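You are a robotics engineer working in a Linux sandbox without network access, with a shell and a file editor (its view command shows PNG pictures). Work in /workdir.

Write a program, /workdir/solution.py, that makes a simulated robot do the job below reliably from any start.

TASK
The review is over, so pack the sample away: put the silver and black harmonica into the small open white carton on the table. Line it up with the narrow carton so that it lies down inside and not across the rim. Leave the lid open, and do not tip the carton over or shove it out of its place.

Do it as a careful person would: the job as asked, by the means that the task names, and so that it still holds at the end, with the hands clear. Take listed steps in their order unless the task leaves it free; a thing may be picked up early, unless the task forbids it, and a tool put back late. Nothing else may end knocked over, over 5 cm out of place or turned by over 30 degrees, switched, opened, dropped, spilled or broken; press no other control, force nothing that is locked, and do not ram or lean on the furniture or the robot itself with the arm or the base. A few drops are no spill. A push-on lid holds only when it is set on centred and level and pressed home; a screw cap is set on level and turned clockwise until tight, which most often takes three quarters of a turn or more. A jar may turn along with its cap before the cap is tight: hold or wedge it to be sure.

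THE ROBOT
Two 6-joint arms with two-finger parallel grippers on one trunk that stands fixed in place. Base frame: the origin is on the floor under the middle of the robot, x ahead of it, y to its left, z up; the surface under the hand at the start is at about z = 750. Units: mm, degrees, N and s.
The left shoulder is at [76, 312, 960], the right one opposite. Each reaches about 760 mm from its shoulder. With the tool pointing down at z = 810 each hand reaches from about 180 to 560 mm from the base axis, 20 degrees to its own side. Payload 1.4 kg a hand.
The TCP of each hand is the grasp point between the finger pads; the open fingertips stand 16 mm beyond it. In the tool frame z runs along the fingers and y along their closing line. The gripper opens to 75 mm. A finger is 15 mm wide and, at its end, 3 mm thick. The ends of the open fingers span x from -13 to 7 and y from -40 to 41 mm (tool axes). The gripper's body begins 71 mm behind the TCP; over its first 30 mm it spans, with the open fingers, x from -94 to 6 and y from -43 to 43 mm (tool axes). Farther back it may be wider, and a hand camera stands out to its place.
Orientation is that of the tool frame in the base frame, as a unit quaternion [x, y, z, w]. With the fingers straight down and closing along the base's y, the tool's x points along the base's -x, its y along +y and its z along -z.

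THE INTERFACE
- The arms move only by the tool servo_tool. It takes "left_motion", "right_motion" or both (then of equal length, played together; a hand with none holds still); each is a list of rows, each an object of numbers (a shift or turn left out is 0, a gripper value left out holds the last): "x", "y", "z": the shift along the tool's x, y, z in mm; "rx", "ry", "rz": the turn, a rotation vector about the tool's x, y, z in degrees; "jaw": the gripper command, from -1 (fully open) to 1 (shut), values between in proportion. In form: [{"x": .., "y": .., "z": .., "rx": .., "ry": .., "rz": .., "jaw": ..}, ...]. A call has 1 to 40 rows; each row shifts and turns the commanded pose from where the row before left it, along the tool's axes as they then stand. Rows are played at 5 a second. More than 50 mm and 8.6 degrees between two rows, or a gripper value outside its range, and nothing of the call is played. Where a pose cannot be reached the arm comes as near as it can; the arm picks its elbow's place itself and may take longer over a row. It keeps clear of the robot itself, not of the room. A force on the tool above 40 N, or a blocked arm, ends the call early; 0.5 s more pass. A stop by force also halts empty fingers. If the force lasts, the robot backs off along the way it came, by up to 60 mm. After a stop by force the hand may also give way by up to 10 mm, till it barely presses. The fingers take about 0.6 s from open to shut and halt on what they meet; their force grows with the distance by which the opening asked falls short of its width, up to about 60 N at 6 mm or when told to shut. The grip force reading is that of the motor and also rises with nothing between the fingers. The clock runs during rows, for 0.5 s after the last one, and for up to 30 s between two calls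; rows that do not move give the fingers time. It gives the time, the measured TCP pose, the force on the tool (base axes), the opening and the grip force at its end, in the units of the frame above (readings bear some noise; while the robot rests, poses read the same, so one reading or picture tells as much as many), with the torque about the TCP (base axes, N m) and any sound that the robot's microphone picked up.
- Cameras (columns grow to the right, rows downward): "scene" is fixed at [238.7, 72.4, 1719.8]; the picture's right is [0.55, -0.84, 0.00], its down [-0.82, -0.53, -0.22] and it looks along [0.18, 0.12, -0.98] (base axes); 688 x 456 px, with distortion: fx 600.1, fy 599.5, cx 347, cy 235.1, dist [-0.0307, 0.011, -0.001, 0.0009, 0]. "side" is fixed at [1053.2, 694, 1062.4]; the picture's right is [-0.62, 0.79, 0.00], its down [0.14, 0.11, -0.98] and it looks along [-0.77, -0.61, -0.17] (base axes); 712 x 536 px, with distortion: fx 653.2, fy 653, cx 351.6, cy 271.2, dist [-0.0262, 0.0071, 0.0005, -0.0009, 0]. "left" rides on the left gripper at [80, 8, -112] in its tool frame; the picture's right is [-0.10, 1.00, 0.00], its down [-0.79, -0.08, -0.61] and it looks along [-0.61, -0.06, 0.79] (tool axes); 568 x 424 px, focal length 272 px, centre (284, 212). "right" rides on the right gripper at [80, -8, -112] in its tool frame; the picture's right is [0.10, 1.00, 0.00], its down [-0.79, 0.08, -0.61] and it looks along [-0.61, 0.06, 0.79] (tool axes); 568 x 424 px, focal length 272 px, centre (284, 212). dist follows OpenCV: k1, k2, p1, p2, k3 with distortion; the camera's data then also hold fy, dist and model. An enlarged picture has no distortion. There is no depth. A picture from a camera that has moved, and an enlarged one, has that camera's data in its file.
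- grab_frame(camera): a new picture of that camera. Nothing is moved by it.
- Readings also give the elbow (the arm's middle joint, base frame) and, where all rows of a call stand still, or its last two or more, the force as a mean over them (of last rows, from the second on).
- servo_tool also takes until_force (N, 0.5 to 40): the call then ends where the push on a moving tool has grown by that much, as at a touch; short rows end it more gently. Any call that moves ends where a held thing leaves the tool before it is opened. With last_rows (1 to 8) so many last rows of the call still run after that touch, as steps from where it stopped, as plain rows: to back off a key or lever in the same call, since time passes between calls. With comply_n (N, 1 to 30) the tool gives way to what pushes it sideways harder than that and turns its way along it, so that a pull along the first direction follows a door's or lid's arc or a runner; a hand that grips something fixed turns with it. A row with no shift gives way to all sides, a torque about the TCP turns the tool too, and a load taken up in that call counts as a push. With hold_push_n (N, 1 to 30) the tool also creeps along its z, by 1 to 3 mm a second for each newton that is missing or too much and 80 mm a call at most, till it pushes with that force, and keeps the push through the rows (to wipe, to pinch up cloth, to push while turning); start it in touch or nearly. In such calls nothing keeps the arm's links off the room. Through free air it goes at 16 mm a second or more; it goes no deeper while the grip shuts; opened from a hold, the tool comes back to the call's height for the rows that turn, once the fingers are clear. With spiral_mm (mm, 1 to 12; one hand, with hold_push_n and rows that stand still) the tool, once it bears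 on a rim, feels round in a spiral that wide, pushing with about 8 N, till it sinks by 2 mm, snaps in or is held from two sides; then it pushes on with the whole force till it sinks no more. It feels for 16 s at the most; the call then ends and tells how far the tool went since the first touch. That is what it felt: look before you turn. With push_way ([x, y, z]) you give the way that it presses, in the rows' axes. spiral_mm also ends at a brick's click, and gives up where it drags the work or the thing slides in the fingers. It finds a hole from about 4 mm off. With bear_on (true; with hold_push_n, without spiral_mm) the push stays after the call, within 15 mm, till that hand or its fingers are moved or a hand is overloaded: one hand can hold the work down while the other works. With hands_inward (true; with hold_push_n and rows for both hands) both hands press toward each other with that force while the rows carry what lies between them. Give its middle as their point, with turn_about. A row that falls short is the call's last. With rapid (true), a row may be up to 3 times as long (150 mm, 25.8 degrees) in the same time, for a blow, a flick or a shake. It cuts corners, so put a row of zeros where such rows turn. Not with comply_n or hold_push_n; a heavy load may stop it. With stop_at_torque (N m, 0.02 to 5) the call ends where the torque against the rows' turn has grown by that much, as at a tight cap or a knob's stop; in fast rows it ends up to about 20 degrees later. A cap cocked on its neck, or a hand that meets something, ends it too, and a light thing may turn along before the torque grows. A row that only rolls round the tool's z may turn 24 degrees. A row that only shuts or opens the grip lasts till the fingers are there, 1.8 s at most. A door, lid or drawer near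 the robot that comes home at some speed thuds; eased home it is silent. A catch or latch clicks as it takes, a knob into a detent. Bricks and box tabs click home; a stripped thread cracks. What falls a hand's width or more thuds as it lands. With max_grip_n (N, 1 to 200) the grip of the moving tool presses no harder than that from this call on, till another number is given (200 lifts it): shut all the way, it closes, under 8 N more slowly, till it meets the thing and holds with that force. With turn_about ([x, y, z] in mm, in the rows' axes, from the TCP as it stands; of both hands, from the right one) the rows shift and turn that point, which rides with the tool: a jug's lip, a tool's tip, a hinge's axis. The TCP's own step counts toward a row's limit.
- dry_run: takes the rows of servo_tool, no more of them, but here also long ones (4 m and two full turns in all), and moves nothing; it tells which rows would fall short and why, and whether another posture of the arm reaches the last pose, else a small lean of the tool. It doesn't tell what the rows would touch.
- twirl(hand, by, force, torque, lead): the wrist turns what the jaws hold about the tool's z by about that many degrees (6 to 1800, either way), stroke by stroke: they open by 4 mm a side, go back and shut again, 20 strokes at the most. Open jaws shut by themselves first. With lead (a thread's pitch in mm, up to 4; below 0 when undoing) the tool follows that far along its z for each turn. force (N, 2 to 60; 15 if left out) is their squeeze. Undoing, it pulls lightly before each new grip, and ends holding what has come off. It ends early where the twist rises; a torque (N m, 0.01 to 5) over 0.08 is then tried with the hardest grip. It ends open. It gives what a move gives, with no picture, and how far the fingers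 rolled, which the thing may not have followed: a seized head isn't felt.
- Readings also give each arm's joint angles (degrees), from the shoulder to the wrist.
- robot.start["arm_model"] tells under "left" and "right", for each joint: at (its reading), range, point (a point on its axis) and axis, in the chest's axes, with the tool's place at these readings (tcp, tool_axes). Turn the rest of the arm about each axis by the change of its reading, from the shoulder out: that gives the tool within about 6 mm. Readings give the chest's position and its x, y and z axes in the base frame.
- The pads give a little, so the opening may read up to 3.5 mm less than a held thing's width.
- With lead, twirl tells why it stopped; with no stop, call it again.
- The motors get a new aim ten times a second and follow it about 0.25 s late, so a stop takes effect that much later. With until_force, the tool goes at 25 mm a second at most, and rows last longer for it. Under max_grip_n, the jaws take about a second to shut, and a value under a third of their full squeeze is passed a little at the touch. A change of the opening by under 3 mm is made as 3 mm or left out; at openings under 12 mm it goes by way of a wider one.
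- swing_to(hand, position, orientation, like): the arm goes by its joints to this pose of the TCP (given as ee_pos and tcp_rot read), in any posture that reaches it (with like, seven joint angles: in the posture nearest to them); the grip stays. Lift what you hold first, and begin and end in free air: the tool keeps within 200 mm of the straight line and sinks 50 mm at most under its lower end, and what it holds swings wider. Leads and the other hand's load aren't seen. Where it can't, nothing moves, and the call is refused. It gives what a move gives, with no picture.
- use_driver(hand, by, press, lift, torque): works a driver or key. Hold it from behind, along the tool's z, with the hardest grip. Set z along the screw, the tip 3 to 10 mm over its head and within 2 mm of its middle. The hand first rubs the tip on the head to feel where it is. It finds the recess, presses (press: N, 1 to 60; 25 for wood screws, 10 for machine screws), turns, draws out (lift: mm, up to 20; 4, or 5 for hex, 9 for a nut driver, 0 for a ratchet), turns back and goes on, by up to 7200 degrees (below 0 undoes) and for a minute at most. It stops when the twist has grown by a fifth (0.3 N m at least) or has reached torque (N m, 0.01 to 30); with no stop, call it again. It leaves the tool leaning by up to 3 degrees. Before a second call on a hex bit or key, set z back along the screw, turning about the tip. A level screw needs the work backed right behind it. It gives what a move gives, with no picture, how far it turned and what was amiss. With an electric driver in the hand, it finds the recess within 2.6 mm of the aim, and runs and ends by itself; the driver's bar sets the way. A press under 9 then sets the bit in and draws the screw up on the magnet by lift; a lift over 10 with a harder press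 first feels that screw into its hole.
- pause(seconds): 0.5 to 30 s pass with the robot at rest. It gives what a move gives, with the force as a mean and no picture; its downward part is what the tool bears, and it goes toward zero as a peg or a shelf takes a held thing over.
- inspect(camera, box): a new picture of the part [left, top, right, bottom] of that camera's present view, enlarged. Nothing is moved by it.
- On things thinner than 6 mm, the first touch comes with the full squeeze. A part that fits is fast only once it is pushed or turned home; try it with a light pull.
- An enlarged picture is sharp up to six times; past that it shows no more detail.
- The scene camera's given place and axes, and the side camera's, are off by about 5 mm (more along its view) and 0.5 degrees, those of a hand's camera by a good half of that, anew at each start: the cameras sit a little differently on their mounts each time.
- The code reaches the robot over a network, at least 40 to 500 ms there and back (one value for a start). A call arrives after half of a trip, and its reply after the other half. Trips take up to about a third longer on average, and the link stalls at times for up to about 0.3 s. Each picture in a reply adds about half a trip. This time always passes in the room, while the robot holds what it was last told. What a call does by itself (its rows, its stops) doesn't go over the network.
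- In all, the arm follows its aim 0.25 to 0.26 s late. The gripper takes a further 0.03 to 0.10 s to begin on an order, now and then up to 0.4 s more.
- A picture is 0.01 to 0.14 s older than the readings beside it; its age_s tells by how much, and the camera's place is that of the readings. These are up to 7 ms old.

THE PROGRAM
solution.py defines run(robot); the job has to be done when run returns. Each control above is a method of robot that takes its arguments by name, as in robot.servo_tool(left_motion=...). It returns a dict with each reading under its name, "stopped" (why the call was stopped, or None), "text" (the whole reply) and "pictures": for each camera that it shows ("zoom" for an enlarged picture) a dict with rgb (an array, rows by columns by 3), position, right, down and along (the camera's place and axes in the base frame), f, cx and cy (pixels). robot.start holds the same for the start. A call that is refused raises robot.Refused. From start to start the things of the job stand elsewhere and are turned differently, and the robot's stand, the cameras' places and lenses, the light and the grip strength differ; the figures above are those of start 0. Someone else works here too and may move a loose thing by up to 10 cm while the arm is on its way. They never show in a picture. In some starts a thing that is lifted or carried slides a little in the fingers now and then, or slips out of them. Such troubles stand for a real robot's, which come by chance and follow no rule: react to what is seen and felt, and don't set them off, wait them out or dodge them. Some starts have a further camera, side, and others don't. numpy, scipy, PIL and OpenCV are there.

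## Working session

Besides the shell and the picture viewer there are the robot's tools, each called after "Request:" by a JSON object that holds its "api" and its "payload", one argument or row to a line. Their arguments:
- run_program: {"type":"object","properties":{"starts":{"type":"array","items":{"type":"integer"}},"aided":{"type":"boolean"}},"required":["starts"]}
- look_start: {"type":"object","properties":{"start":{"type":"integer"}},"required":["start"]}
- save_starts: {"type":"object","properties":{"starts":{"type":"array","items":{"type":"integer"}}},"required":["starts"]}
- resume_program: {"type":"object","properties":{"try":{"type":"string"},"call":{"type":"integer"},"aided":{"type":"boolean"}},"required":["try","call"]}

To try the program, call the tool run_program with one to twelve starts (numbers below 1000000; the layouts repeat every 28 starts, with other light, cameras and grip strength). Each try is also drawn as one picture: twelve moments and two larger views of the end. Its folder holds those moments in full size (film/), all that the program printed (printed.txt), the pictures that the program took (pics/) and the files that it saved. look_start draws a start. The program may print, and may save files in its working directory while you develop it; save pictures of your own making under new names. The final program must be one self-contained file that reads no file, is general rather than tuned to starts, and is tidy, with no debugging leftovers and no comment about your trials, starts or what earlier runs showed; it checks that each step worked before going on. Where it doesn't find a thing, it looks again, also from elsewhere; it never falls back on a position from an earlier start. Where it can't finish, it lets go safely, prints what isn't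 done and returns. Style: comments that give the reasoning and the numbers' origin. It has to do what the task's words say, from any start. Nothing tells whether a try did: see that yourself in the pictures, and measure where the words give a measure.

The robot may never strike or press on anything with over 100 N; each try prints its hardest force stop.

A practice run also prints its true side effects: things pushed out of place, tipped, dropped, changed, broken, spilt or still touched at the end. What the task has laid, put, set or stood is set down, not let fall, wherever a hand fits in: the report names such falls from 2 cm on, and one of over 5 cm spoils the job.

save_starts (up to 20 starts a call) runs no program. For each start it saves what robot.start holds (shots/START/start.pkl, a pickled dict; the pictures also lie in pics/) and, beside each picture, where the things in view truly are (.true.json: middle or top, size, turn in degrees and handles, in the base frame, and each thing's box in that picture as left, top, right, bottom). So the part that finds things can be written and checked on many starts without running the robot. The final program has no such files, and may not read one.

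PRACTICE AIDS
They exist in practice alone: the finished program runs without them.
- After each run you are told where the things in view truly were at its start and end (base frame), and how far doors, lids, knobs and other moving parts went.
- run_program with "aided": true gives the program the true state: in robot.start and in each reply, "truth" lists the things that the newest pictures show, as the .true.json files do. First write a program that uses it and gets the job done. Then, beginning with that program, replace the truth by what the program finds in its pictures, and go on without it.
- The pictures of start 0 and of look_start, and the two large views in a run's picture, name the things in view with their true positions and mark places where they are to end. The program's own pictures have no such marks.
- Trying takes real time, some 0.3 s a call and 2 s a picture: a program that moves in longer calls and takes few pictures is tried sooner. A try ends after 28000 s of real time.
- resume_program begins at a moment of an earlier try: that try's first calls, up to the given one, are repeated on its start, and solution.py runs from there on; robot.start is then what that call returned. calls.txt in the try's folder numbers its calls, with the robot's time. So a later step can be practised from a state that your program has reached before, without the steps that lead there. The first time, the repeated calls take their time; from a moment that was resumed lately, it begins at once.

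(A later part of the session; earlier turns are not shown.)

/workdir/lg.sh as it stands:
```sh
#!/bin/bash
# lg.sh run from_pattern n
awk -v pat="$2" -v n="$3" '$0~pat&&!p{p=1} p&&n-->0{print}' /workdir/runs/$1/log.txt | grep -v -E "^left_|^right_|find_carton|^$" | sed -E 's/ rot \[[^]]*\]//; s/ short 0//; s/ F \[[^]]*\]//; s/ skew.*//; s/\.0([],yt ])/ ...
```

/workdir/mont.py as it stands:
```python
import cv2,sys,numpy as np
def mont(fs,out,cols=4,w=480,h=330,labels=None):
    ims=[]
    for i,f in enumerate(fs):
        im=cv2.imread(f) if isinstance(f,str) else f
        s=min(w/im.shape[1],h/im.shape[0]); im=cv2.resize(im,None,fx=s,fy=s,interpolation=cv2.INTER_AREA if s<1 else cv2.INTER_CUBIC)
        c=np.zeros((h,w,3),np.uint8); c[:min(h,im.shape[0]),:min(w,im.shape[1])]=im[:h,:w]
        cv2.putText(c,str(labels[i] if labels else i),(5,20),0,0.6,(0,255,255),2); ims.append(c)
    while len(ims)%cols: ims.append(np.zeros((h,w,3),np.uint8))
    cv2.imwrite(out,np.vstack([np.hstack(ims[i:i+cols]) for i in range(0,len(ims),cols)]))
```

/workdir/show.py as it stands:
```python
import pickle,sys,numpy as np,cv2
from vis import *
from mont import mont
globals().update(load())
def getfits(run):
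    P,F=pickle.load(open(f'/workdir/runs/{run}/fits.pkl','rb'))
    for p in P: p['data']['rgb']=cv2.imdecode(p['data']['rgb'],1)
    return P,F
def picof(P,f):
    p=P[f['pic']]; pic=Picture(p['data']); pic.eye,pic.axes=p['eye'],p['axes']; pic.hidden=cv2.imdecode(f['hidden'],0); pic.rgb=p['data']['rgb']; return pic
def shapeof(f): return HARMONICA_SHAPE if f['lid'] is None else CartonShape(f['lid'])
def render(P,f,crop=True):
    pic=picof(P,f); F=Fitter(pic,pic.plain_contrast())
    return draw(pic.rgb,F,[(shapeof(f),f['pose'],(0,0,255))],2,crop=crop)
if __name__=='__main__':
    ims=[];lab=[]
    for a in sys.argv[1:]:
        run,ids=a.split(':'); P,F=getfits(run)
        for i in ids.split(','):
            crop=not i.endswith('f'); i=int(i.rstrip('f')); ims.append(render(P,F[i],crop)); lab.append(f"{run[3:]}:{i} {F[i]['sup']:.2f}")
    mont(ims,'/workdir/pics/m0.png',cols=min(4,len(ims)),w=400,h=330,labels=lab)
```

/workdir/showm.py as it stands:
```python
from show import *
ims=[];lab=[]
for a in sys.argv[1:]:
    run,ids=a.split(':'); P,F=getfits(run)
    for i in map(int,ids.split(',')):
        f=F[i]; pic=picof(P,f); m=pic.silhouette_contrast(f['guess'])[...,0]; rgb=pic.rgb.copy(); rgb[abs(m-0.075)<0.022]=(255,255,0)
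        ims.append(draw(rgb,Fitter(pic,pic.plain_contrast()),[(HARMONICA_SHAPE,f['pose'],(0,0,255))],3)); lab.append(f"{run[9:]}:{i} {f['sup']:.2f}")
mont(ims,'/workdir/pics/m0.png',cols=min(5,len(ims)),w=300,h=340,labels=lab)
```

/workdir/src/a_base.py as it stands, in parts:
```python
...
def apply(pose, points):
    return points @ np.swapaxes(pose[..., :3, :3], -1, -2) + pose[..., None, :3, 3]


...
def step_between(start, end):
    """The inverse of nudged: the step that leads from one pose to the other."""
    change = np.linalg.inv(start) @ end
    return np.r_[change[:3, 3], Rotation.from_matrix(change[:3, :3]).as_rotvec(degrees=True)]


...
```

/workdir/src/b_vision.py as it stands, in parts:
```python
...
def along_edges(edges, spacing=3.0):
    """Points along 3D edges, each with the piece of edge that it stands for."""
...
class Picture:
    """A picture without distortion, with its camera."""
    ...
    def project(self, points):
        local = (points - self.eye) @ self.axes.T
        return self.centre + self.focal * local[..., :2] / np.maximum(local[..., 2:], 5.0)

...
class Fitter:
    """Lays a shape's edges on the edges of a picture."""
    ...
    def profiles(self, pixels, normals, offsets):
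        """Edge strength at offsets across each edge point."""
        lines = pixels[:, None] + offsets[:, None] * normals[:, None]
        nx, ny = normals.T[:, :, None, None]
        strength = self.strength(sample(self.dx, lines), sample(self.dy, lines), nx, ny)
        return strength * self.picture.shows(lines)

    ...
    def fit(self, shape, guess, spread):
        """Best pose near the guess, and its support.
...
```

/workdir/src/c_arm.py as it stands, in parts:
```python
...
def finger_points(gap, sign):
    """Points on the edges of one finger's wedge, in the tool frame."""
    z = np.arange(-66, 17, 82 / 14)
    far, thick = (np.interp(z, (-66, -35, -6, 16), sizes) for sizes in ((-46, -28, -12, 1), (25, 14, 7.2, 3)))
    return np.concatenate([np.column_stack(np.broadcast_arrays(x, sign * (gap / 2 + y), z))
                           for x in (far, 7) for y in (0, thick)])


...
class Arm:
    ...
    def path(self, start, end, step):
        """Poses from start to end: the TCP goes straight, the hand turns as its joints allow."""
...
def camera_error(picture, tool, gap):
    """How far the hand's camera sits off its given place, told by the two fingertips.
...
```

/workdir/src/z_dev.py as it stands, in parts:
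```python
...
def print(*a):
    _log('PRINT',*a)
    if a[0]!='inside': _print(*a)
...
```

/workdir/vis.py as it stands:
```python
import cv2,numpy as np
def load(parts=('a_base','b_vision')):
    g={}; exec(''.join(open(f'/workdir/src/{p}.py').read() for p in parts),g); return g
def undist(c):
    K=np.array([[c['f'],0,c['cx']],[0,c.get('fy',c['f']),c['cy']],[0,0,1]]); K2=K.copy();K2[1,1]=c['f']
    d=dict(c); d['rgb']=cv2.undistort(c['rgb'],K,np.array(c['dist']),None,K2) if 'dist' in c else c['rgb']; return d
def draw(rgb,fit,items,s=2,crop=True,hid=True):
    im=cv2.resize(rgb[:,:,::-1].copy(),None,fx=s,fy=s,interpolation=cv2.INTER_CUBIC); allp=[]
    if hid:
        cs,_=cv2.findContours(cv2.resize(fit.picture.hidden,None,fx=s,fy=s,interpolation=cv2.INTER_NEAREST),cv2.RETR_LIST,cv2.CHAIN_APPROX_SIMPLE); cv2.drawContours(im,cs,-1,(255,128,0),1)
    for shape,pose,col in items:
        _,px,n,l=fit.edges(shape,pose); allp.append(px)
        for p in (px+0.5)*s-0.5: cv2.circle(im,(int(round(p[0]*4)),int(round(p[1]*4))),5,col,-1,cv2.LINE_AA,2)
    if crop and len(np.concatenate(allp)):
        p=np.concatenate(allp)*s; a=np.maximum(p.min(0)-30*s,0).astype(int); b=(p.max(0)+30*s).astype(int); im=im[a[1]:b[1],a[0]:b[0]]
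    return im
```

```bash
cd /workdir; python3 summ.py 014 | cut -c1-520; ./lg.sh 014_start113 . 42
```

```text
101 LID140:.95 in(0.61 0.01) F.63 L4.7(p45 r9) R9.6(p40 r-24) h.85 h.94 h.61 miss[0.8 1.3 -0.2] g0.0>27.6 l.70 l.67 c.83 c.87 c.88 c.89 miss[0.9 -0.3 -1.3] g31.2>29.7 REL room 32.0 [-4.7 -0.4 18.3] g0.0>27.6 g31.2>31.5 REL room 35.8 [-3. 0. 25.4] c.86 LID140:.89 in(0.99 0.54) => The harmonica lies in th
102 LID140:.94 in(0.61 0.01) F.99 L5.2(p45 r9) R5.9(p35 r-21) h.83 h.97 h.66 miss[-0.9 -1.4 -1.2] g0.0>28.3 l.68 l.70 c.93 c.93 c.88 c.85 miss[-0.7 0.1 -2.3] g31.9>32.2 REL room 32.1 [-5.6 0.2 18.4] c.86 LID140:.93 in(0.98 0.45) => The harmonica lies in th
103 LID140:.95 in(0.57 -0.0) F.80 L5.7(p45 r9) R9.7(p40 r-24) h.85 h.89 h.77 miss[3.2 0.2 0.7] g0.0>28.5 l.66 l.69 c.87 c.91 c.87 c.86 miss[3.4 -1.3 2.5] g31.8>31.8 REL room 35.2 [-4.5 -2.4 23.1] c.88 LID140:.93 in(0.99 0.45) => The harmonica lies in th
104 LID140:.97 in(0.49 0.31) F.97 L4.6(p45 r6) R8.8(p40 r-24) h.83 h.95 h.60 miss[-0.6 -1.5 -1.8] g0.0>27.7 l.68 l.63 c.92 c.85 c.90 c.85 miss[1.9 2.2 1.7] g31.1>31.5 REL room 33.3 [3.6 1.5 22.9] c.86 LID140:.86 in(0.95 0.79) => The harmonica lies in th
105 LID140:.97 in(0.51 0.33) F.96 L2.3(p30 r9) R12.0(p45 r-24) h.95 h.98 h.84 miss[0.5 -1.4 1.4] g0.0>29.2 l.77 l.59 c.94 c.96 c.93 c.96 miss[0.3 -1.3 1. ] g31.9>32.2 REL room 34.2 [-3.4 -1.9 19.7] c.90 LID140:.96 in(0.99 0.56) => The harmonica lies in th
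106 LID140:.96 in(0.49 0.34) F.97 L5.2(p45 r9) R5.8(p35 r-18) h.79 h.96 h.67 miss[0.4 2. 1.8] g0.0>28.4 l.66 l.72 c.84 c.89 c.89 c.87 c.85 c.83 miss[-3.4 1.7 -3.5] g31.1>31.7 REL room 31.2 [-8.4 0.3 14.3] c.88 LID140:.96 in(0.97 0.64) => The harmonica lies in th
107 LID135:.93 in(0.48 0.05) F.98 L4.6(p35 r9) R13.2(p45 r-27) h.98 h.98 h.94 miss[1.7 0.2 -0.4] g0.0>27.3 l.77 l.51 c.86 c.86 c.90 c.85 miss[-1.2 -2.9 -1.4] g31.1>31.5 REL room 31.7 [-1.1 -2.4 16.2] c.84 LID135:.92 in(0.98 -0.09) F.40 F.17 F.46 F.38 F.17 F.38 F.25 F.24 F.00 F.01 F.17 F.24 F.60 !!SETBACK neither arm reaches both the harmonica and the carton!! LID135:.92 in(0.99 -0.1) F.39 F.17 F.46 F.38 F.16 F.39 F.27 F.48 F.02 F.13 F.04 F.29 F.70 !!SETBACK neither arm reaches both the harmonica and the carton!! LI
108 LID140:.96 in(0.5 0.33) F.96 L4.3(p45 r6) R8.8(p40 r-24) h.86 h.95 h.64 h.61 miss[0.2 -0.5 -1.2] g0.0>27.7 l.66 l.55 c.95 c.93 c.90 c.91 miss[3.8 -0.4 1.2] g31.3>31.7 REL room 34.2 [2.2 -1.3 23.2] c.89 LID140:.96 in(0.98 0.58) => The harmonica lies in th
109 LID140:.98 in(0.51 0.04) F.73 L5.1(p45 r9) R9.1(p40 r-24) h.86 h.96 h.69 h.64 h.62 miss[-0.7 -1.9 -2.6] g0.0>27.8 l.66 l.60 c.95 c.91 c.88 c.94 miss[1.7 -2.1 1.8] g31.4>31.6 REL room 33.7 [2.9 -1.6 23.7] c.92 LID140:.93 in(0.99 0.74) => The harmonica lies in th
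110 LID140:.97 in(0.5 0.16) F.98 L4.3(p40 r12) R14.4(p45 r-27) h.97 h.98 h.86 miss[3.1 -1.7 -0.1] g0.0>27.6 l.76 l.67 c.94 c.97 c.95 c.91 miss[-0.7 -1.5 -2.7] g31.2>31.6 REL room 31.4 [-0.4 -0.9 17.3] c.94 LID140:.96 in(0.96 0.75) => The harmonica lies in th
111 LID140:.95 in(0.61 -0.01) F.98 L4.7(p45 r9) R8.9(p40 r-24) h.84 h.94 h.67 miss[0.6 -0. -1.1] g0.0>27.4 l.68 l.65 c.93 c.91 c.86 c.86 miss[-0.5 -0.3 -0.4] g31.1>31.5 REL room 32.6 [0.1 -0.5 21.3] c.88 LID140:.95 in(0.96 0.42) => The harmonica lies in th
113 LID140:.96 in(0.52 -0.02) F.85 L8.1(p40 r18) h.82 h.56 h.42 h.44 h.65 miss[-5. 3.6 8.6] !!SETBACK the fingers do not get down beside the harmonica!! LID140:.97 in(0.52 -0.02) F.84 L8.0(p40 r18) h.59 !!SETBACK the harmonica is no longer where it was seen!! LID140:.97 in(0.52 -0.02) F.85 L8.0(p40 r18) h.63 h.45 h.39 !!SETBACK the harmonica is no longer where it was seen!! LID140:.97 in(0.52 -0.02) F.85 L8.1(p40 r18) h.85 h.64 h.44 h.77 h.82 miss[-1. 5.1 8.2] !!SETBACK the fingers do not get down beside the harmon
[1] t2 park [260. 321. 999.9] miss [-1.7 1.2 3.3] gap 75.0
[2] t4 park [260. -321. 999.9] miss [0.6 1.1 2.1] gap 75.0
LID 140 sup 0.96 at [600.2 -45.7 736.8] yaw -26.2
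[4] fit4 harmonica_inside H sup 0.52 at [616.2 -42.7 749.1] yaw -26.4 d [13.1 9.2 0.1 -0.3 -0.1 -0.1] H[650, 130, 761]y-90t0 C[600, -53, 765]y-26t0
PRINT inside 0.52 -0.02
[5] fit5 find_harmonica H sup 0.85 at [649.8 139.1 752. ] yaw 90.1 d [1.6 0.2 -9.5 -0.2 0.1 0.1] H[650, 130, 761]y-90t0 C[600, -53, 765]y-26t0
plan left cost 8.1 yaw -90 tips [0. 0. -3.2] pitch 40 roll 18
plan right cost inf yaw 90 tips [-20. 0. -0.] pitch 0 roll -27
[6] t13 pick [623.2 201.8 839.8] miss [0.9 -1.1 -1.2] gap 41.0
[7] fit6 harmonica H sup 0.82 at [643.3 124.4 760.9] yaw -87.8 d [14.7 -6.5 -0.6 1.3 0.9 2.1] H[650, 130, 761]y-90t0 C[600, -53, 765]y-26t0
[8] t16 pick [638. 129.1 799.6] miss [-2.2 1.4 -1.2] gap 41.0
[9] fit7 harmonica H sup 0.56 at [643. 123.5 757.7] yaw -88.2 d [0.9 -0.4 -3.1 -0.3 1.7 -0.5] H[650, 130, 761]y-90t0 C[600, -53, 765]y-26t0
[10] t18 descend [637.7 128.2 781.4] miss [-0.7 -1.1 1.2] gap 41.0
[11] t20 descend [637.7 128.2 770.4] miss [1.2 -0.5 4.5] gap 41.0
[12] t22 descend [637.7 128.2 766.9] miss [3.1 -0.1 7.3] gap 41.0
[13] fit8 harmonica H sup 0.42 at [645.3 125.1 755.1] yaw -88.7 d [-1.4 2.3 -2.7 -0.2 0.4 -0.5] H[651, 129, 761]y-90t1 C[600, -53, 765]y-26t0
[14] t24 descend [640.1 129.9 793.9] miss [-2.7 0.3 -10.6] gap 41.0
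[15] t25 descend [640.1 129.9 778.9] miss [1.9 -1.2 1.3] gap 41.0
[16] t26 descend [640.1 129.9 767.9] miss [2.5 -0.4 6.6] gap 41.0
[17] t28 descend [640.1 129.9 764.4] miss [1.8 -0.5 6.5] gap 40.9
[18] fit9 harmonica H sup 0.44 at [646. 125.3 754. ] yaw -88.6 d [-0.1 0.6 -1.1 -0.2 -0.3 0.1] H[650, 130, 761]y-91t0 C[600, -53, 765]y-26t0
[19] t30 descend [640.7 130.1 792.8] miss [-0.3 0.1 1.1] gap 41.0
[20] t32 descend [640.7 130.1 777.8] miss [-2.4 0.7 -0.7] gap 41.0
[21] t33 descend [640.7 130.1 766.8] miss [1.7 -0.8 4.3] gap 41.0
[22] t34 descend [640.7 130.1 763.3] miss [2.7 -1.2 7.7] gap 41.0
[23] fit10 harmonica H sup 0.65 at [645.3 119. 749.8] yaw -89.4 d [6.5 -0.8 -4. 0. -0.2 -0.8] H[646, 131, 761]y-92t0 C[600, -53, 765]y-26t0
DESCEND miss [-5. 3.6 8.6]
SETBACK the fingers do not get down beside the harmonica
PRINT Starting again: the fingers do not get down beside the harmonica.
[24] t38 park [643.4 128.9 881. ] miss [0.1 0.7 -7.6] gap 41.0
[25] t42 park [260. 321. 999.9] miss [1.5 -2.7 2.2] gap 75.0
LID 140 sup 0.97 at [600.2 -45.6 737.1] yaw -26.4
[27] fit15 harmonica_inside H sup 0.52 at [616.2 -42.7 749.4] yaw -26.5 d [13.1 9.2 0.1 -0.4 -0.1 -0.1] H[646, 131, 761]y-92t0 C[600, -53, 765]y-26t0
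PRINT inside 0.52 -0.02
```

```bash
cd /workdir; python3 showm.py 014_start113:6,7,8,9,10,17,24,25,26; grep -c . runs/014_start113/log.txt; grep "see_harm" runs/014_start113/log.txt | cut -c1-110
```

```text
161
[7] fit6 see_harmonica H sup 0.82 at [643.3 124.4 760.9] yaw -87.8 d [14.7 -6.5 -0.6  1.3  0.9  2.1] H[650.0, 
[9] fit7 see_harmonica H sup 0.56 at [643.  123.5 757.7] yaw -88.2 d [ 0.9 -0.4 -3.1 -0.3  1.7 -0.5] H[650.0, 
[13] fit8 see_harmonica H sup 0.42 at [645.3 125.1 755.1] yaw -88.7 d [-1.4  2.3 -2.7 -0.2  0.4 -0.5] H[651.0,
[18] fit9 see_harmonica H sup 0.44 at [646.  125.3 754. ] yaw -88.6 d [-0.1  0.6 -1.1 -0.2 -0.3  0.1] H[650.0,
[23] fit10 see_harmonica H sup 0.65 at [645.3 119.  749.8] yaw -89.4 d [ 6.5 -0.8 -4.   0.  -0.2 -0.8] H[646.0
[30] fit17 see_harmonica H sup 0.59 at [637.4 135.  762.6] yaw -88.6 d [ 5.  -8.2  1.1 -0.6 -0.1  2.8] H[646.0
[37] fit24 see_harmonica H sup 0.63 at [638.7 136.  762.3] yaw -88.1 d [ 4.  -7.   0.8 -0.5 -0.9  3.3] H[646.0
[39] fit25 see_harmonica H sup 0.45 at [636.8 130.5 764.2] yaw -90.3 d [ 5.4 -2.1  1.7  0.   1.6 -2.2] H[646.0
[42] fit26 see_harmonica H sup 0.39 at [644.  133.3 761.8] yaw -89.7 d [-2.9  7.1 -2.3  0.2 -0.6  0.6] H[646.0
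[49] fit33 see_harmonica H sup 0.85 at [639.7 124.5 760. ] yaw -89.3 d [15.5 -5.8 -1.5  1.8  0.5  2.2] H[646.0
[51] fit34 see_harmonica H sup 0.64 at [641.  122.  757.1] yaw -89.1 d [ 2.5  1.2 -2.9 -0.4  1.5  0.1] H[646.0
[55] fit35 see_harmonica H sup 0.44 at [643.3 124.2 753.4] yaw -89.3 d [-2.   2.2 -3.9 -0.3 -0.1 -0.2] H[647.0
[60] fit36 see_harmonica H sup 0.77 at [641.6 119.3 750.2] yaw -90.7 d [ 5.  -1.8 -3.   0.  -0.9 -1.4] H[643.0
[65] fit37 see_harmonica H sup 0.82 at [641.1 116.  750.2] yaw -91.2 d [ 3.3 -0.4  0.1 -0.4 -1.2 -0.4] H[643.0
[72] fit44 see_harmonica H sup 0.73 at [636.6 131.5 760.6] yaw -89.8 d [ 9.1 -5.8 -0.9  1.1 -1.3  2.3] H[643.0
[74] fit45 see_harmonica H sup 0.49 at [635.5 126.4 760.6] yaw -91.0 d [ 5.1 -1.1 -0.1 -0.3  2.1 -1.3] H[643.0
[77] fit46 see_harmonica H sup 0.44 at [638.5 128.4 755.4] yaw -90.8 d [-2.   2.9 -5.3 -0.3  1.3  0.2] H[644.0
[81] fit47 see_harmonica H sup 0.49 at [641.3 127.4 755.5] yaw -91.2 d [ 1.   2.7  0.1 -0.9  0.4 -0.4] H[643.0
[86] fit48 see_harmonica H sup 0.60 at [639.6 123.4 753. ] yaw -91.6 d [ 4.1 -1.6 -2.3 -0.  -0.6 -0.4] H[641.0
[93] fit55 see_harmonica H sup 0.53 at [633.  131.7 763.5] yaw -91.0 d [ 9.2 -7.5  2.  -0.3  1.2  2.2] H[641.0
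```

View /workdir/pics/m0.png

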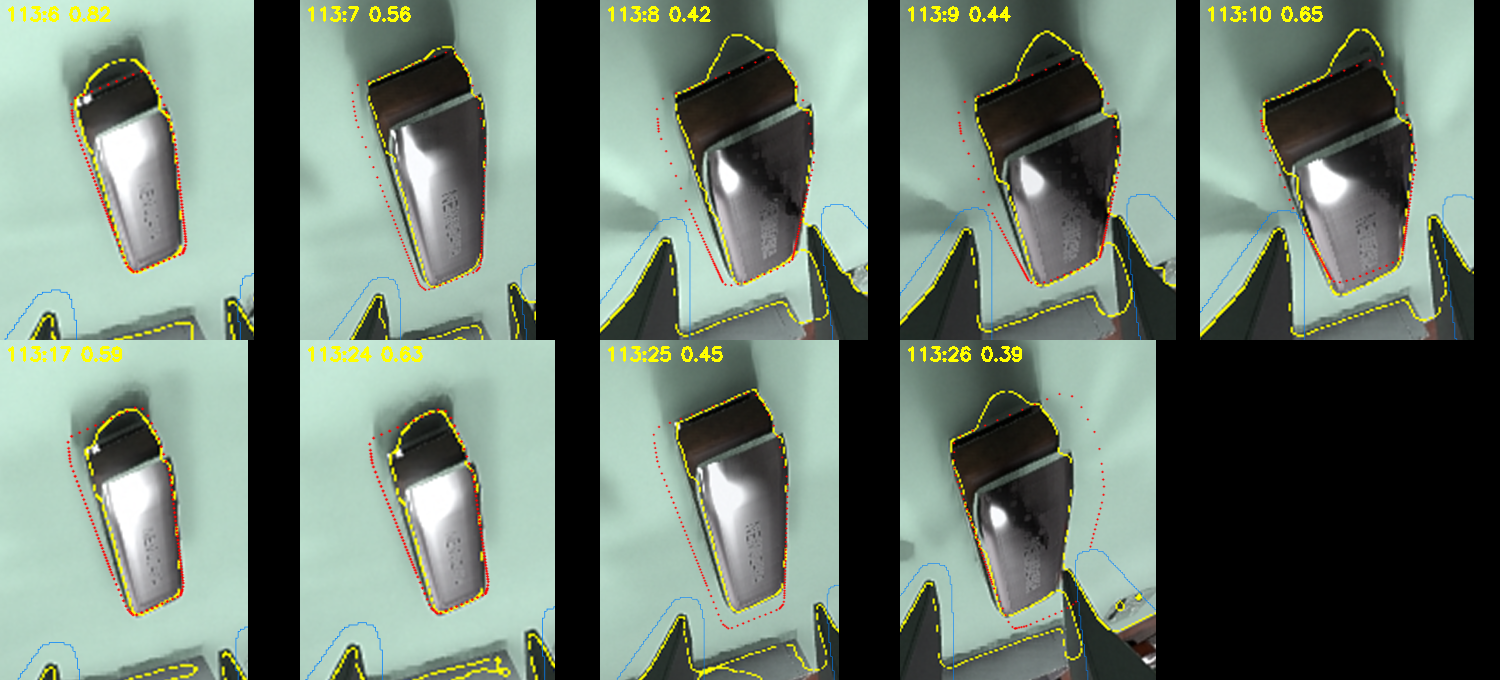

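```bash
cd /workdir; cat > /tmp/v.py <<'E'
import sys; sys.path.insert(0,'/workdir')
from show import *
P,F=getfits('014_start113')
ims=[]
for i in (6,7,8):
    f=F[i]; pic=picof(P,f)
    ims.append(cv2.resize(pic.rgb[20:290,170:400],None,fx=2.4,fy=2.4,interpolation=cv2.INTER_CUBIC))
    tips=apply(f['tool'],np.array([(5.5,s*(f['gap']/2+1.6),16) for s in(-1,1)]))
    px=pic.project(tips); print(px, pic.size, pic.focal)
    for p in px: cv2.circle(ims[-1],tuple(((p-[170,20]+0.5)*2.4).astype(int)),3,(255,0,0),-1)
cv2.imwrite('/workdir/pics/m0.png',np.hstack(ims)[...,::-1])
E
python3 /tmp/v.py; grep -h -o "cam .*" runs/014_start*/log.txt | sort | uniq -c | sort -rn | head -20; for d in runs/014_start*; do echo $d $(grep -o "cam .*" $d/log.txt | tail -1); done
```

```text
[[244.23084296 182.26634286]
 [332.78245306 174.79681735]] [568 424] 272.0
[[245.40394572 181.5393642 ]
 [334.3229698  174.10446649]] [568 424] 272.0
[[245.3774271  181.29957393]
 [334.18703781 173.78156956]] [568 424] 272.0
     54 cam [-4.1 -4.  10. ]
     43 cam None
     36 cam [-1.7  0.9  1.1]
     17 cam [-0.4  1.9  2.6]
     17 cam [ 2.8 -1.6 -0.8]
     14 cam [0.  0.2 2. ]
     12 cam [-2.6  1.1 -0.7]
     12 cam [-2.4 -1.9 -1.5]
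     12 cam [-2.4  0.5  4.7]
     12 cam [-1.6 -1.4 -3.2]
     11 cam [-3.4 -4.9 -0.3]
     11 cam [-1.9  0.7  1.7]
     11 cam [-0.6  0.8  0.7]
runs/014_start101 cam [-2.4 0.5 4.7]
runs/014_start102 cam [-1.9 0.7 1.7]
runs/014_start103 cam [-1.6 -1.4 -3.2]
runs/014_start104 cam [-0.6 0.8 0.7]
runs/014_start105 cam [-2.4 -1.9 -1.5]
runs/014_start106 cam [ 2.8 -1.6 -0.8]
runs/014_start107 cam [-1.7 0.9 1.1]
runs/014_start108 cam [0. 0.2 2. ]
runs/014_start109 cam [-0.4 1.9 2.6]
runs/014_start110 cam [-2.6 1.1 -0.7]
runs/014_start111 cam [-3.4 -4.9 -0.3]
runs/014_start113 cam [-4.1 -4. 10. ]
```

View /workdir/pics/m0.png

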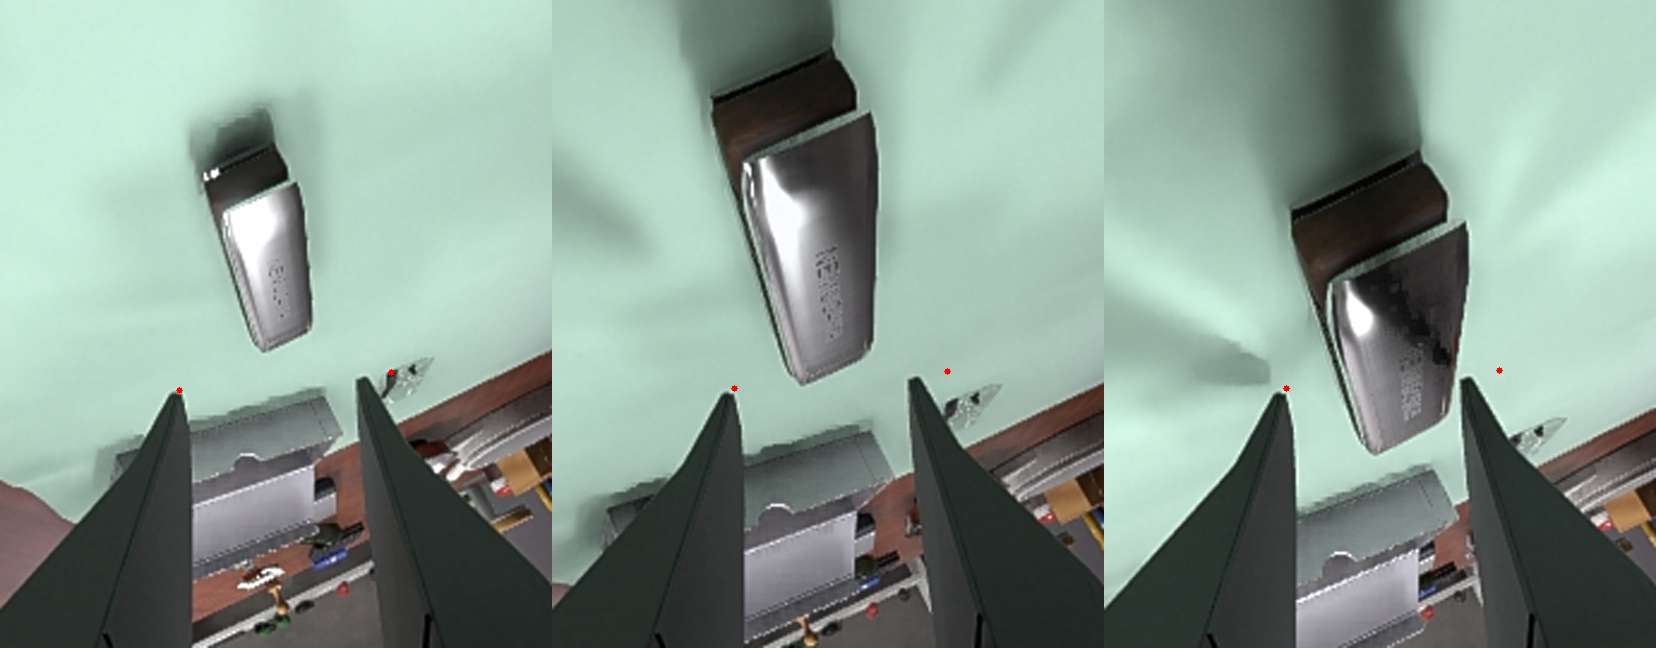

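```bash
cd /workdir; cat > t_fing.py <<'E'
from show import *
import glob,os
np.set_printoptions(precision=1,suppress=True,linewidth=200)
def rawpics(run):
    P,F=getfits(run); out=[]; seen=set()
    for f in F:
        if f['who'] in('see_harmonica','see_load','see_carton') and f['pic'] not in seen:
            seen.add(f['pic']); p=P[f['pic']]; pic=Picture(p['data']); pic.rgb=p['data']['rgb']
            skew=(np.linalg.inv(pic.axes)@p['axes']).T
            tool=f['tool'].copy(); tool[:3,:3]=skew.T@tool[:3,:3]
            out.append((pic,tool,f['gap'],f['who']))
    return out
if __name__=='__main__':
    ims=[]
    for run in ('014_start105','014_start110','014_start102'):
        pic,tool,gap,_=rawpics(run)[1]
        e=camera_error(pic,tool,gap); print(e); pic.eye=pic.eye+tool[:3,:3]@e
        k=5; x0,y0=195,160
        im=cv2.resize(pic.rgb[y0:y0+110,x0:x0+180],None,fx=k,fy=k,interpolation=cv2.INTER_CUBIC)
        im=np.clip(255*(im/255.)**0.6,0,255).astype(np.uint8)
        for s in(-1,1):
            for p in pic.project(apply(tool,finger_points(gap,s))):
                cv2.circle(im,tuple(((p-[x0,y0]+0.5)*k).astype(int)),2,(255,0,0),-1)
        ims.append(im)
    cv2.imwrite('/workdir/pics/m0.png',np.vstack(ims[:2])[...,::-1])
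E
python3 t_fing.py
```

```text
Traceback (most recent call last):
  File "/workdir/t_fing.py", line 17, in <module>
    e=camera_error(pic,tool,gap); print(e); pic.eye=pic.eye+tool[:3,:3]@e
      ^^^^^^^^^^^^
NameError: name 'camera_error' is not defined
```

View /workdir/pics/m0.png

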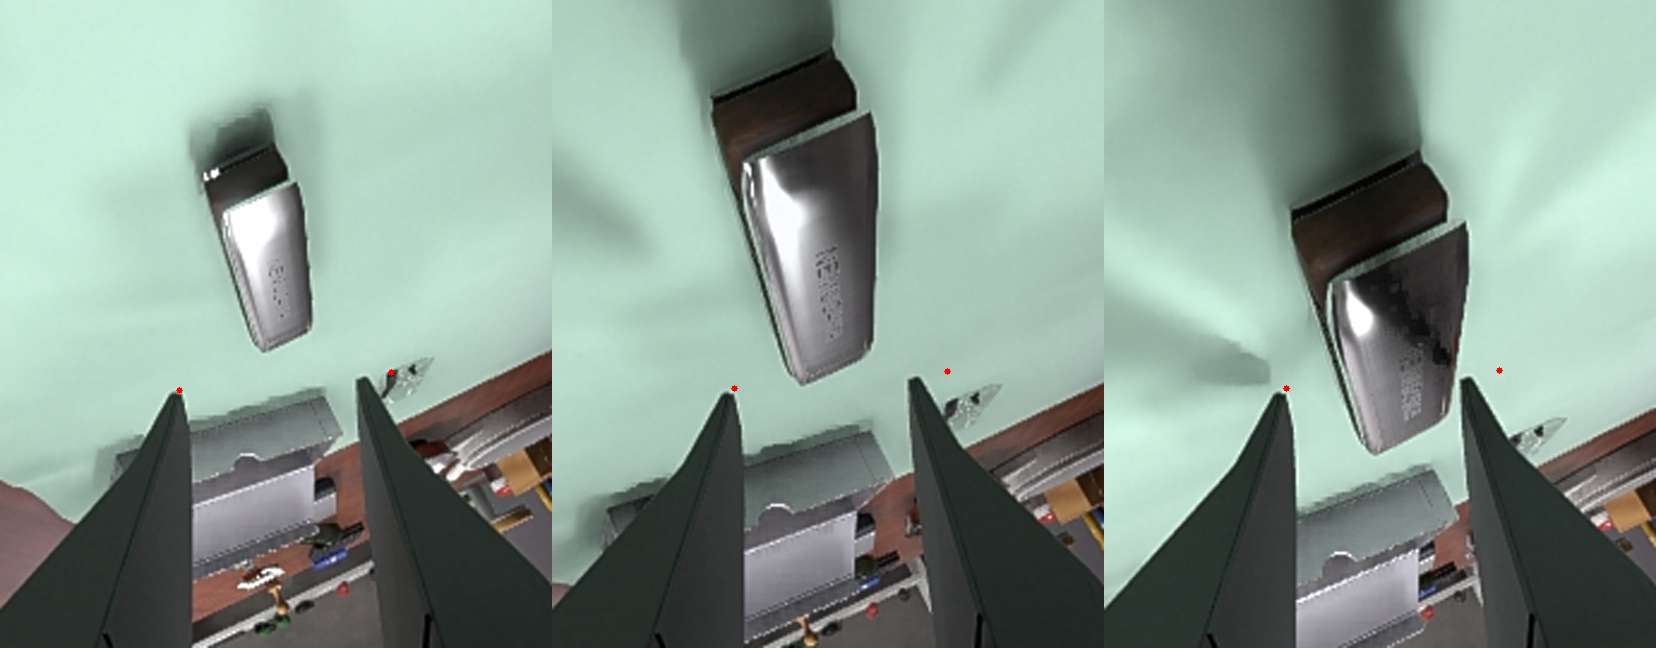

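```bash
cd /workdir; cat vis.py; cp src/c_arm.py /tmp/c_arm_old.py; sed -i 's/^from show import \*/from show import *\nfor _f in ("a_base","b_vision","c_arm","d_job"): exec(open(f"\/workdir\/src\/{_f}.py").read())\nimport show; show.Picture=Picture/' t_fing.py; python3 t_fing.py
```

```text
import cv2,numpy as np
def load(parts=('a_base','b_vision')):
    g={}; exec(''.join(open(f'/workdir/src/{p}.py').read() for p in parts),g); return g
def undist(c):
    K=np.array([[c['f'],0,c['cx']],[0,c.get('fy',c['f']),c['cy']],[0,0,1]]); K2=K.copy();K2[1,1]=c['f']
    d=dict(c); d['rgb']=cv2.undistort(c['rgb'],K,np.array(c['dist']),None,K2) if 'dist' in c else c['rgb']; return d
def draw(rgb,fit,items,s=2,crop=True,hid=True):
    im=cv2.resize(rgb[:,:,::-1].copy(),None,fx=s,fy=s,interpolation=cv2.INTER_CUBIC); allp=[]
    if hid:
        cs,_=cv2.findContours(cv2.resize(fit.picture.hidden,None,fx=s,fy=s,interpolation=cv2.INTER_NEAREST),cv2.RETR_LIST,cv2.CHAIN_APPROX_SIMPLE); cv2.drawContours(im,cs,-1,(255,128,0),1)
    for shape,pose,col in items:
        _,px,n,l=fit.edges(shape,pose); allp.append(px)
        for p in (px+0.5)*s-0.5: cv2.circle(im,(int(round(p[0]*4)),int(round(p[1]*4))),5,col,-1,cv2.LINE_AA,2)
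    if crop and len(np.concatenate(allp)):
        p=np.concatenate(allp)*s; a=np.maximum(p.min(0)-30*s,0).astype(int); b=(p.max(0)+30*s).astype(int); im=im[a[1]:b[1],a[0]:b[0]]
    return im
[-2.3 -1.6 -1.4]
[-2.4  0.7 -0.5]
[-1.9  0.7  1.7]
```

View /workdir/pics/m0.png

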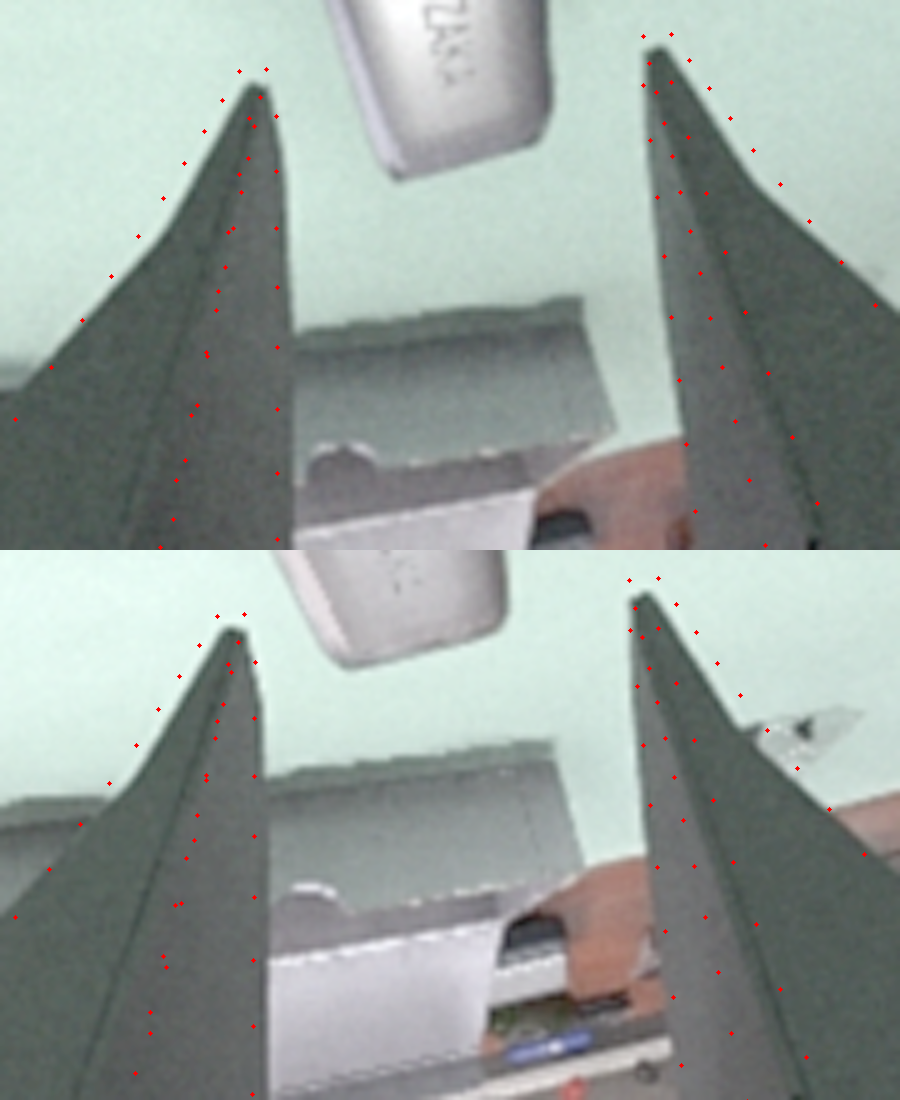

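```bash
cd /workdir; cat > t_fing2.py <<'E'
from t_fing import *
from scipy.optimize import minimize
np.set_printoptions(precision=2,suppress=True,linewidth=200)
class Fing:
    def __init__(s,gap,line):
        line=np.array(line,float)
        edges=[]
        for sign in(-1,1):
            L=(line+gap/2*Y)*[1,sign,1]; edges+=list(zip(L[:-1],L[1:]))
        s.e=along_edges(edges,spacing=1.0)
    def outline(s,eye): return s.e
def line(p): return [(5.5,p[0],-10),(5.5,p[1],16),(5.5,p[2],16),(p[3],0,p[4]),(p[5],0,-12)]
data=[]
for run in sorted(os.path.basename(d) for d in glob.glob('runs/01[134]_start*')):
    if run.endswith('113'): continue
    R=[r for r in rawpics(run) if r[3]=='see_harmonica'][:2]
    es=[camera_error(*r[:3]) for r in R]
    if any(e is None for e in es) or abs(es[0]-es[1]).max()>1: print('skip',run,es); continue
    e=np.mean(es,0); pic,tool,gap,_=R[1]; pic.eye=pic.eye+tool[:3,:3]@e
    data.append((Fitter(pic,pic.colour[...,:1]),tool,gap))
print(len(data))
def cost(p):
    c=[]
    for F,tool,gap in data:
        _,px,n,l=F.edges(Fing(gap,line(p)),tool)
        pr=F.profiles(px,n,np.array([0.0]))[:,0]; c.append(np.average(pr,weights=l))
    return -np.mean(c)
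r=minimize(cost,[6.5,2.6,0.5,-3,7,-16],method='Powell',options=dict(xtol=0.05,ftol=1e-3)); print(r.x,r.fun)
r=minimize(cost,r.x,method='Nelder-Mead'); print(r.x,r.fun)
ims=[]
for F,tool,gap in data[:1]+data[-5:-4]:
    pic=F.picture;k=5; x0,y0=195,160
    im=cv2.resize(pic.rgb[y0:y0+80,x0:x0+180],None,fx=k,fy=k,interpolation=cv2.INTER_CUBIC)
    for p in F.edges(Fing(gap,line(r.x)),tool)[1]: cv2.circle(im,tuple(((p-[x0,y0]+0.5)*k).astype(int)),1,(255,0,0),-1)
    ims.append(im)
cv2.imwrite('/workdir/pics/m0.png',np.vstack(ims)[...,::-1])
E
python3 t_fing2.py
```

```text
skip 011_start13 [array([-0.05,  0.93,  3.77]), array([-0.85,  0.43,  2.46])]
skip 011_start4 [None, array([ 0.36, -0.6 , -1.35])]
skip 011_start5 [None, array([-4.05,  0.38,  1.46])]
skip 013_start100 [array([-2.05, -5.39,  3.27]), array([-1.89, -4.12,  2.49])]
skip 014_start101 [None, array([-2.43,  0.52,  4.69])]
skip 014_start102 [None, array([-1.86,  0.73,  1.67])]
skip 014_start104 [None, array([-0.59,  0.79,  0.69])]
skip 014_start106 [None, array([ 2.84, -1.57, -0.78])]
skip 014_start108 [None, array([0.05, 0.17, 2.  ])]
skip 014_start109 [None, array([-0.38,  1.93,  2.64])]
skip 014_start111 [None, array([-3.35, -4.86, -0.26])]
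7
[  7.06   2.45  -0.01 -11.2   10.48 -23.01] -10.67585543291504
[  7.06   2.45  -0.01 -11.21  10.47 -23.  ] -10.675967718479097
```

View /workdir/pics/m0.png

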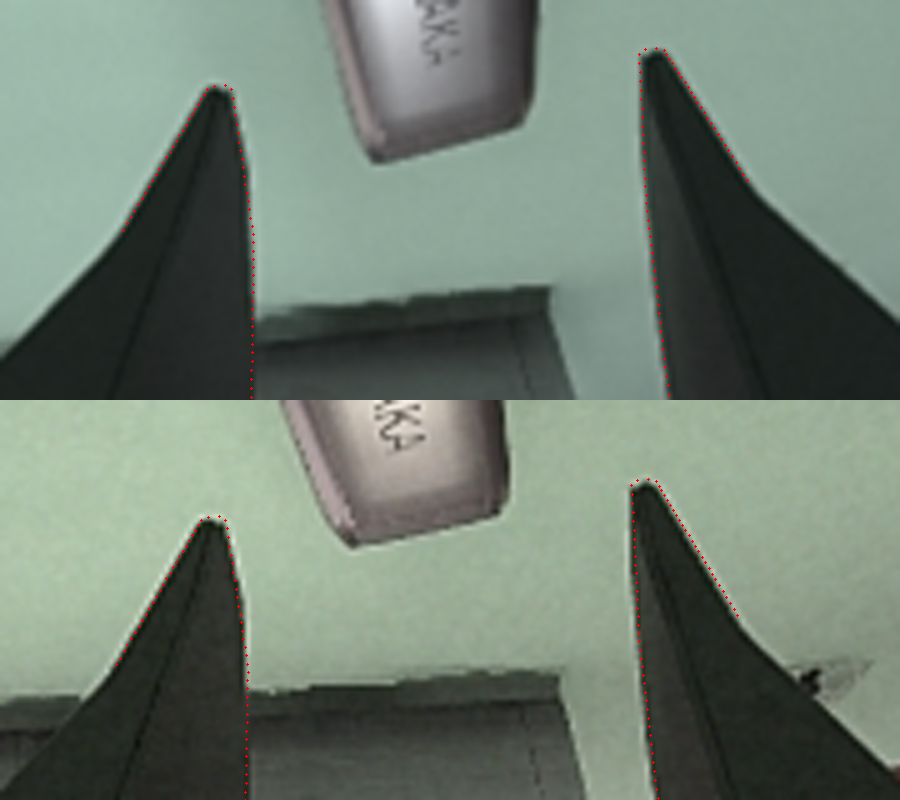

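```bash
cd /workdir; cat > t_fing3.py <<'E'
from t_fing import *
from multiprocessing import Pool
class Fing:
    def __init__(s,gap):
        side=np.array([(5.5,7.05,-10),(5.5,2.45,16),(5.5,0,16),(-11.2,0,10.5),(-19,0,-4.4)])+gap/2*Y
        s.e=along_edges([e for L in (side,side*[1,-1,1]) for e in zip(L[:-1],L[1:])],spacing=1.0)
    def outline(s,eye): return s.e
def go(run):
    out=[]
    R=rawpics(run)
    for pic,tool,gap,who in [r for r in R if r[3]=='see_harmonica'][:3]+[r for r in R if r[3]!='see_harmonica'][:1]:
        pose,sup=Fitter(pic,0.15*pic.colour[...,:1]).fit(Fing(gap),tool,[3,3,3,.01,.01,.01])
        out.append(f"{-step_between(tool,pose)[:3]}{sup:.2f}")
    e=camera_error(*R[1][:3])
    return run[4:].replace('start','')+f' old{e} '+' '.join(out)
runs=sorted(os.path.basename(d) for d in glob.glob('runs/01[134]_start*'))
with Pool(4) as p: print('\n'.join(p.map(go,runs)).replace('  ',' ').replace('[ ','['))
E
nproc; OMP_NUM_THREADS=1 python3 t_fing3.py
```

```text
2
12 old[-2.5 1.5 0.9] [-2.1 2.  0.3]0.80 [-2.1 1.7 0.3]0.93 [-2.7 1.9 0.5]0.98 [-2.3 2.  0.4]0.79
13 old[-0.9 0.4 2.5] [0.5 0.8 1.7]0.73 [-0.6 0.3 1.8]0.84 [0.2 0.6 2.3]0.90 [0.2 0.7 0.8]0.74
16 old[-4.2 -0.4 3.6] [-3.6 -0.2 1.4]0.81 [-4.1 -0.2 1.2]0.82 [-3.8 -0.2 1.5]0.91 [-3.1 -0.2 -0.5]0.73
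2 old[1.6 1.1 1.1] [1.7 1.1 0.1]0.88 [1.9 1.2 0.2]0.92 [1.7 1. 0.1]0.98 [1.5 0.9 0.5]0.74
4 old[0.4 -0.6 -1.4] [0.1 -0.6 -0.9]0.78 [0.5 -0.6 -0.9]0.83 [0.5 -0.2 -0.9]0.93 [0.2 -0.2 -0.3]0.71
5 old[-4.  0.4 1.5] [-3.2 0.4 0. ]0.84 [-3.5 0.3 0. ]0.87 [-3.7 0.6 -0.1]0.94 [-3.3 0.4 -0.7]0.76
100 old[-1.9 -4.1 2.5] [-1.2 -5.1 1.1]0.73 [-1.7 -3.9 1.4]0.86 [-1.7 -4.3 1.7]0.94 [-0.6 -4.1 0.7]0.72
101 old[-2.4 0.5 4.7] [-1.4 1.  1.1]0.75 [-1.7 0.7 1.4]0.83 [-1.7 0.3 1.4]0.89 [-0.8 0.8 0.1]0.74
102 old[-1.9 0.7 1.7] [-1.8 0.8 0.7]0.79 [-1.9 1.  0.8]0.87 [-2.  0.9 0.8]0.95 [-1.6 1.1 -0.6]0.75
103 old[-1. -1. -2.9] [-1.6 -1.3 -1.3]0.73 [-1.4 -1. -1.4]0.89 [-1.7 -0.8 -1.2]0.93 [-1.4 -0.3 -0.9]0.64
104 old[-0.6 0.8 0.7] [-0.3 0.6 0. ]0.75 [-0.3 0.9 0.3]0.85 [-0.1 0.9 0.3]0.94 [-0.4 0.6 0.1]0.75
105 old[-2.3 -1.6 -1.4] [-2.3 -1.9 -1.1]0.80 [-2.2 -1.7 -1. ]0.95 [-2. -2. -1.1]0.99 [-2. -1.8 -0.4]0.74
106 old[2.8 -1.6 -0.8] [3.2 -1.2 0. ]0.79 [2.6 -1.5 -0.3]0.87 [3.2 -1.5 -0.1]0.95 [2.6 -1.3 0.5]0.76
107 old[-1.5 0.8 1.1] [-1.  1.1 0.3]0.81 [-1.1 0.9 0.2]0.94 [-1.1 0.8 0.3]0.98 [-1.  0.7 -0.3]0.78
108 old[0. 0.2 2. ] [0.2 0.4 0.6]0.79 [0.5 0.4 0.2]0.83 [0.2 0.1 0.3]0.88 [0.4 0.7 0.1]0.74
109 old[-0.4 1.9 2.6] [-0.3 2.3 1.3]0.78 [-0.3 2.  1.4]0.85 [-0.  2.2 1.4]0.89 [-0.  2.4 0.6]0.73
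110 old[-2.4 0.7 -0.5] [-2.1 1.2 -0.6]0.79 [-2.2 0.8 -0.6]0.90 [-2.4 1.1 -0.5]0.95 [-2.3 1.1 -0.6]0.71
111 old[-3.4 -4.9 -0.3] [-2.5 -4.5 -0.8]0.84 [-3. -4.6 -0.8]0.91 [-2.5 -5. -0.6]0.95 [-2.2 -4.4 -1. ]0.75
113 old[4.3 0.9 -2.8] [3.4 0.3 -1.1]0.83 [3.7 1. -0.9]0.89 [3.9 1. -1.2]0.95
```

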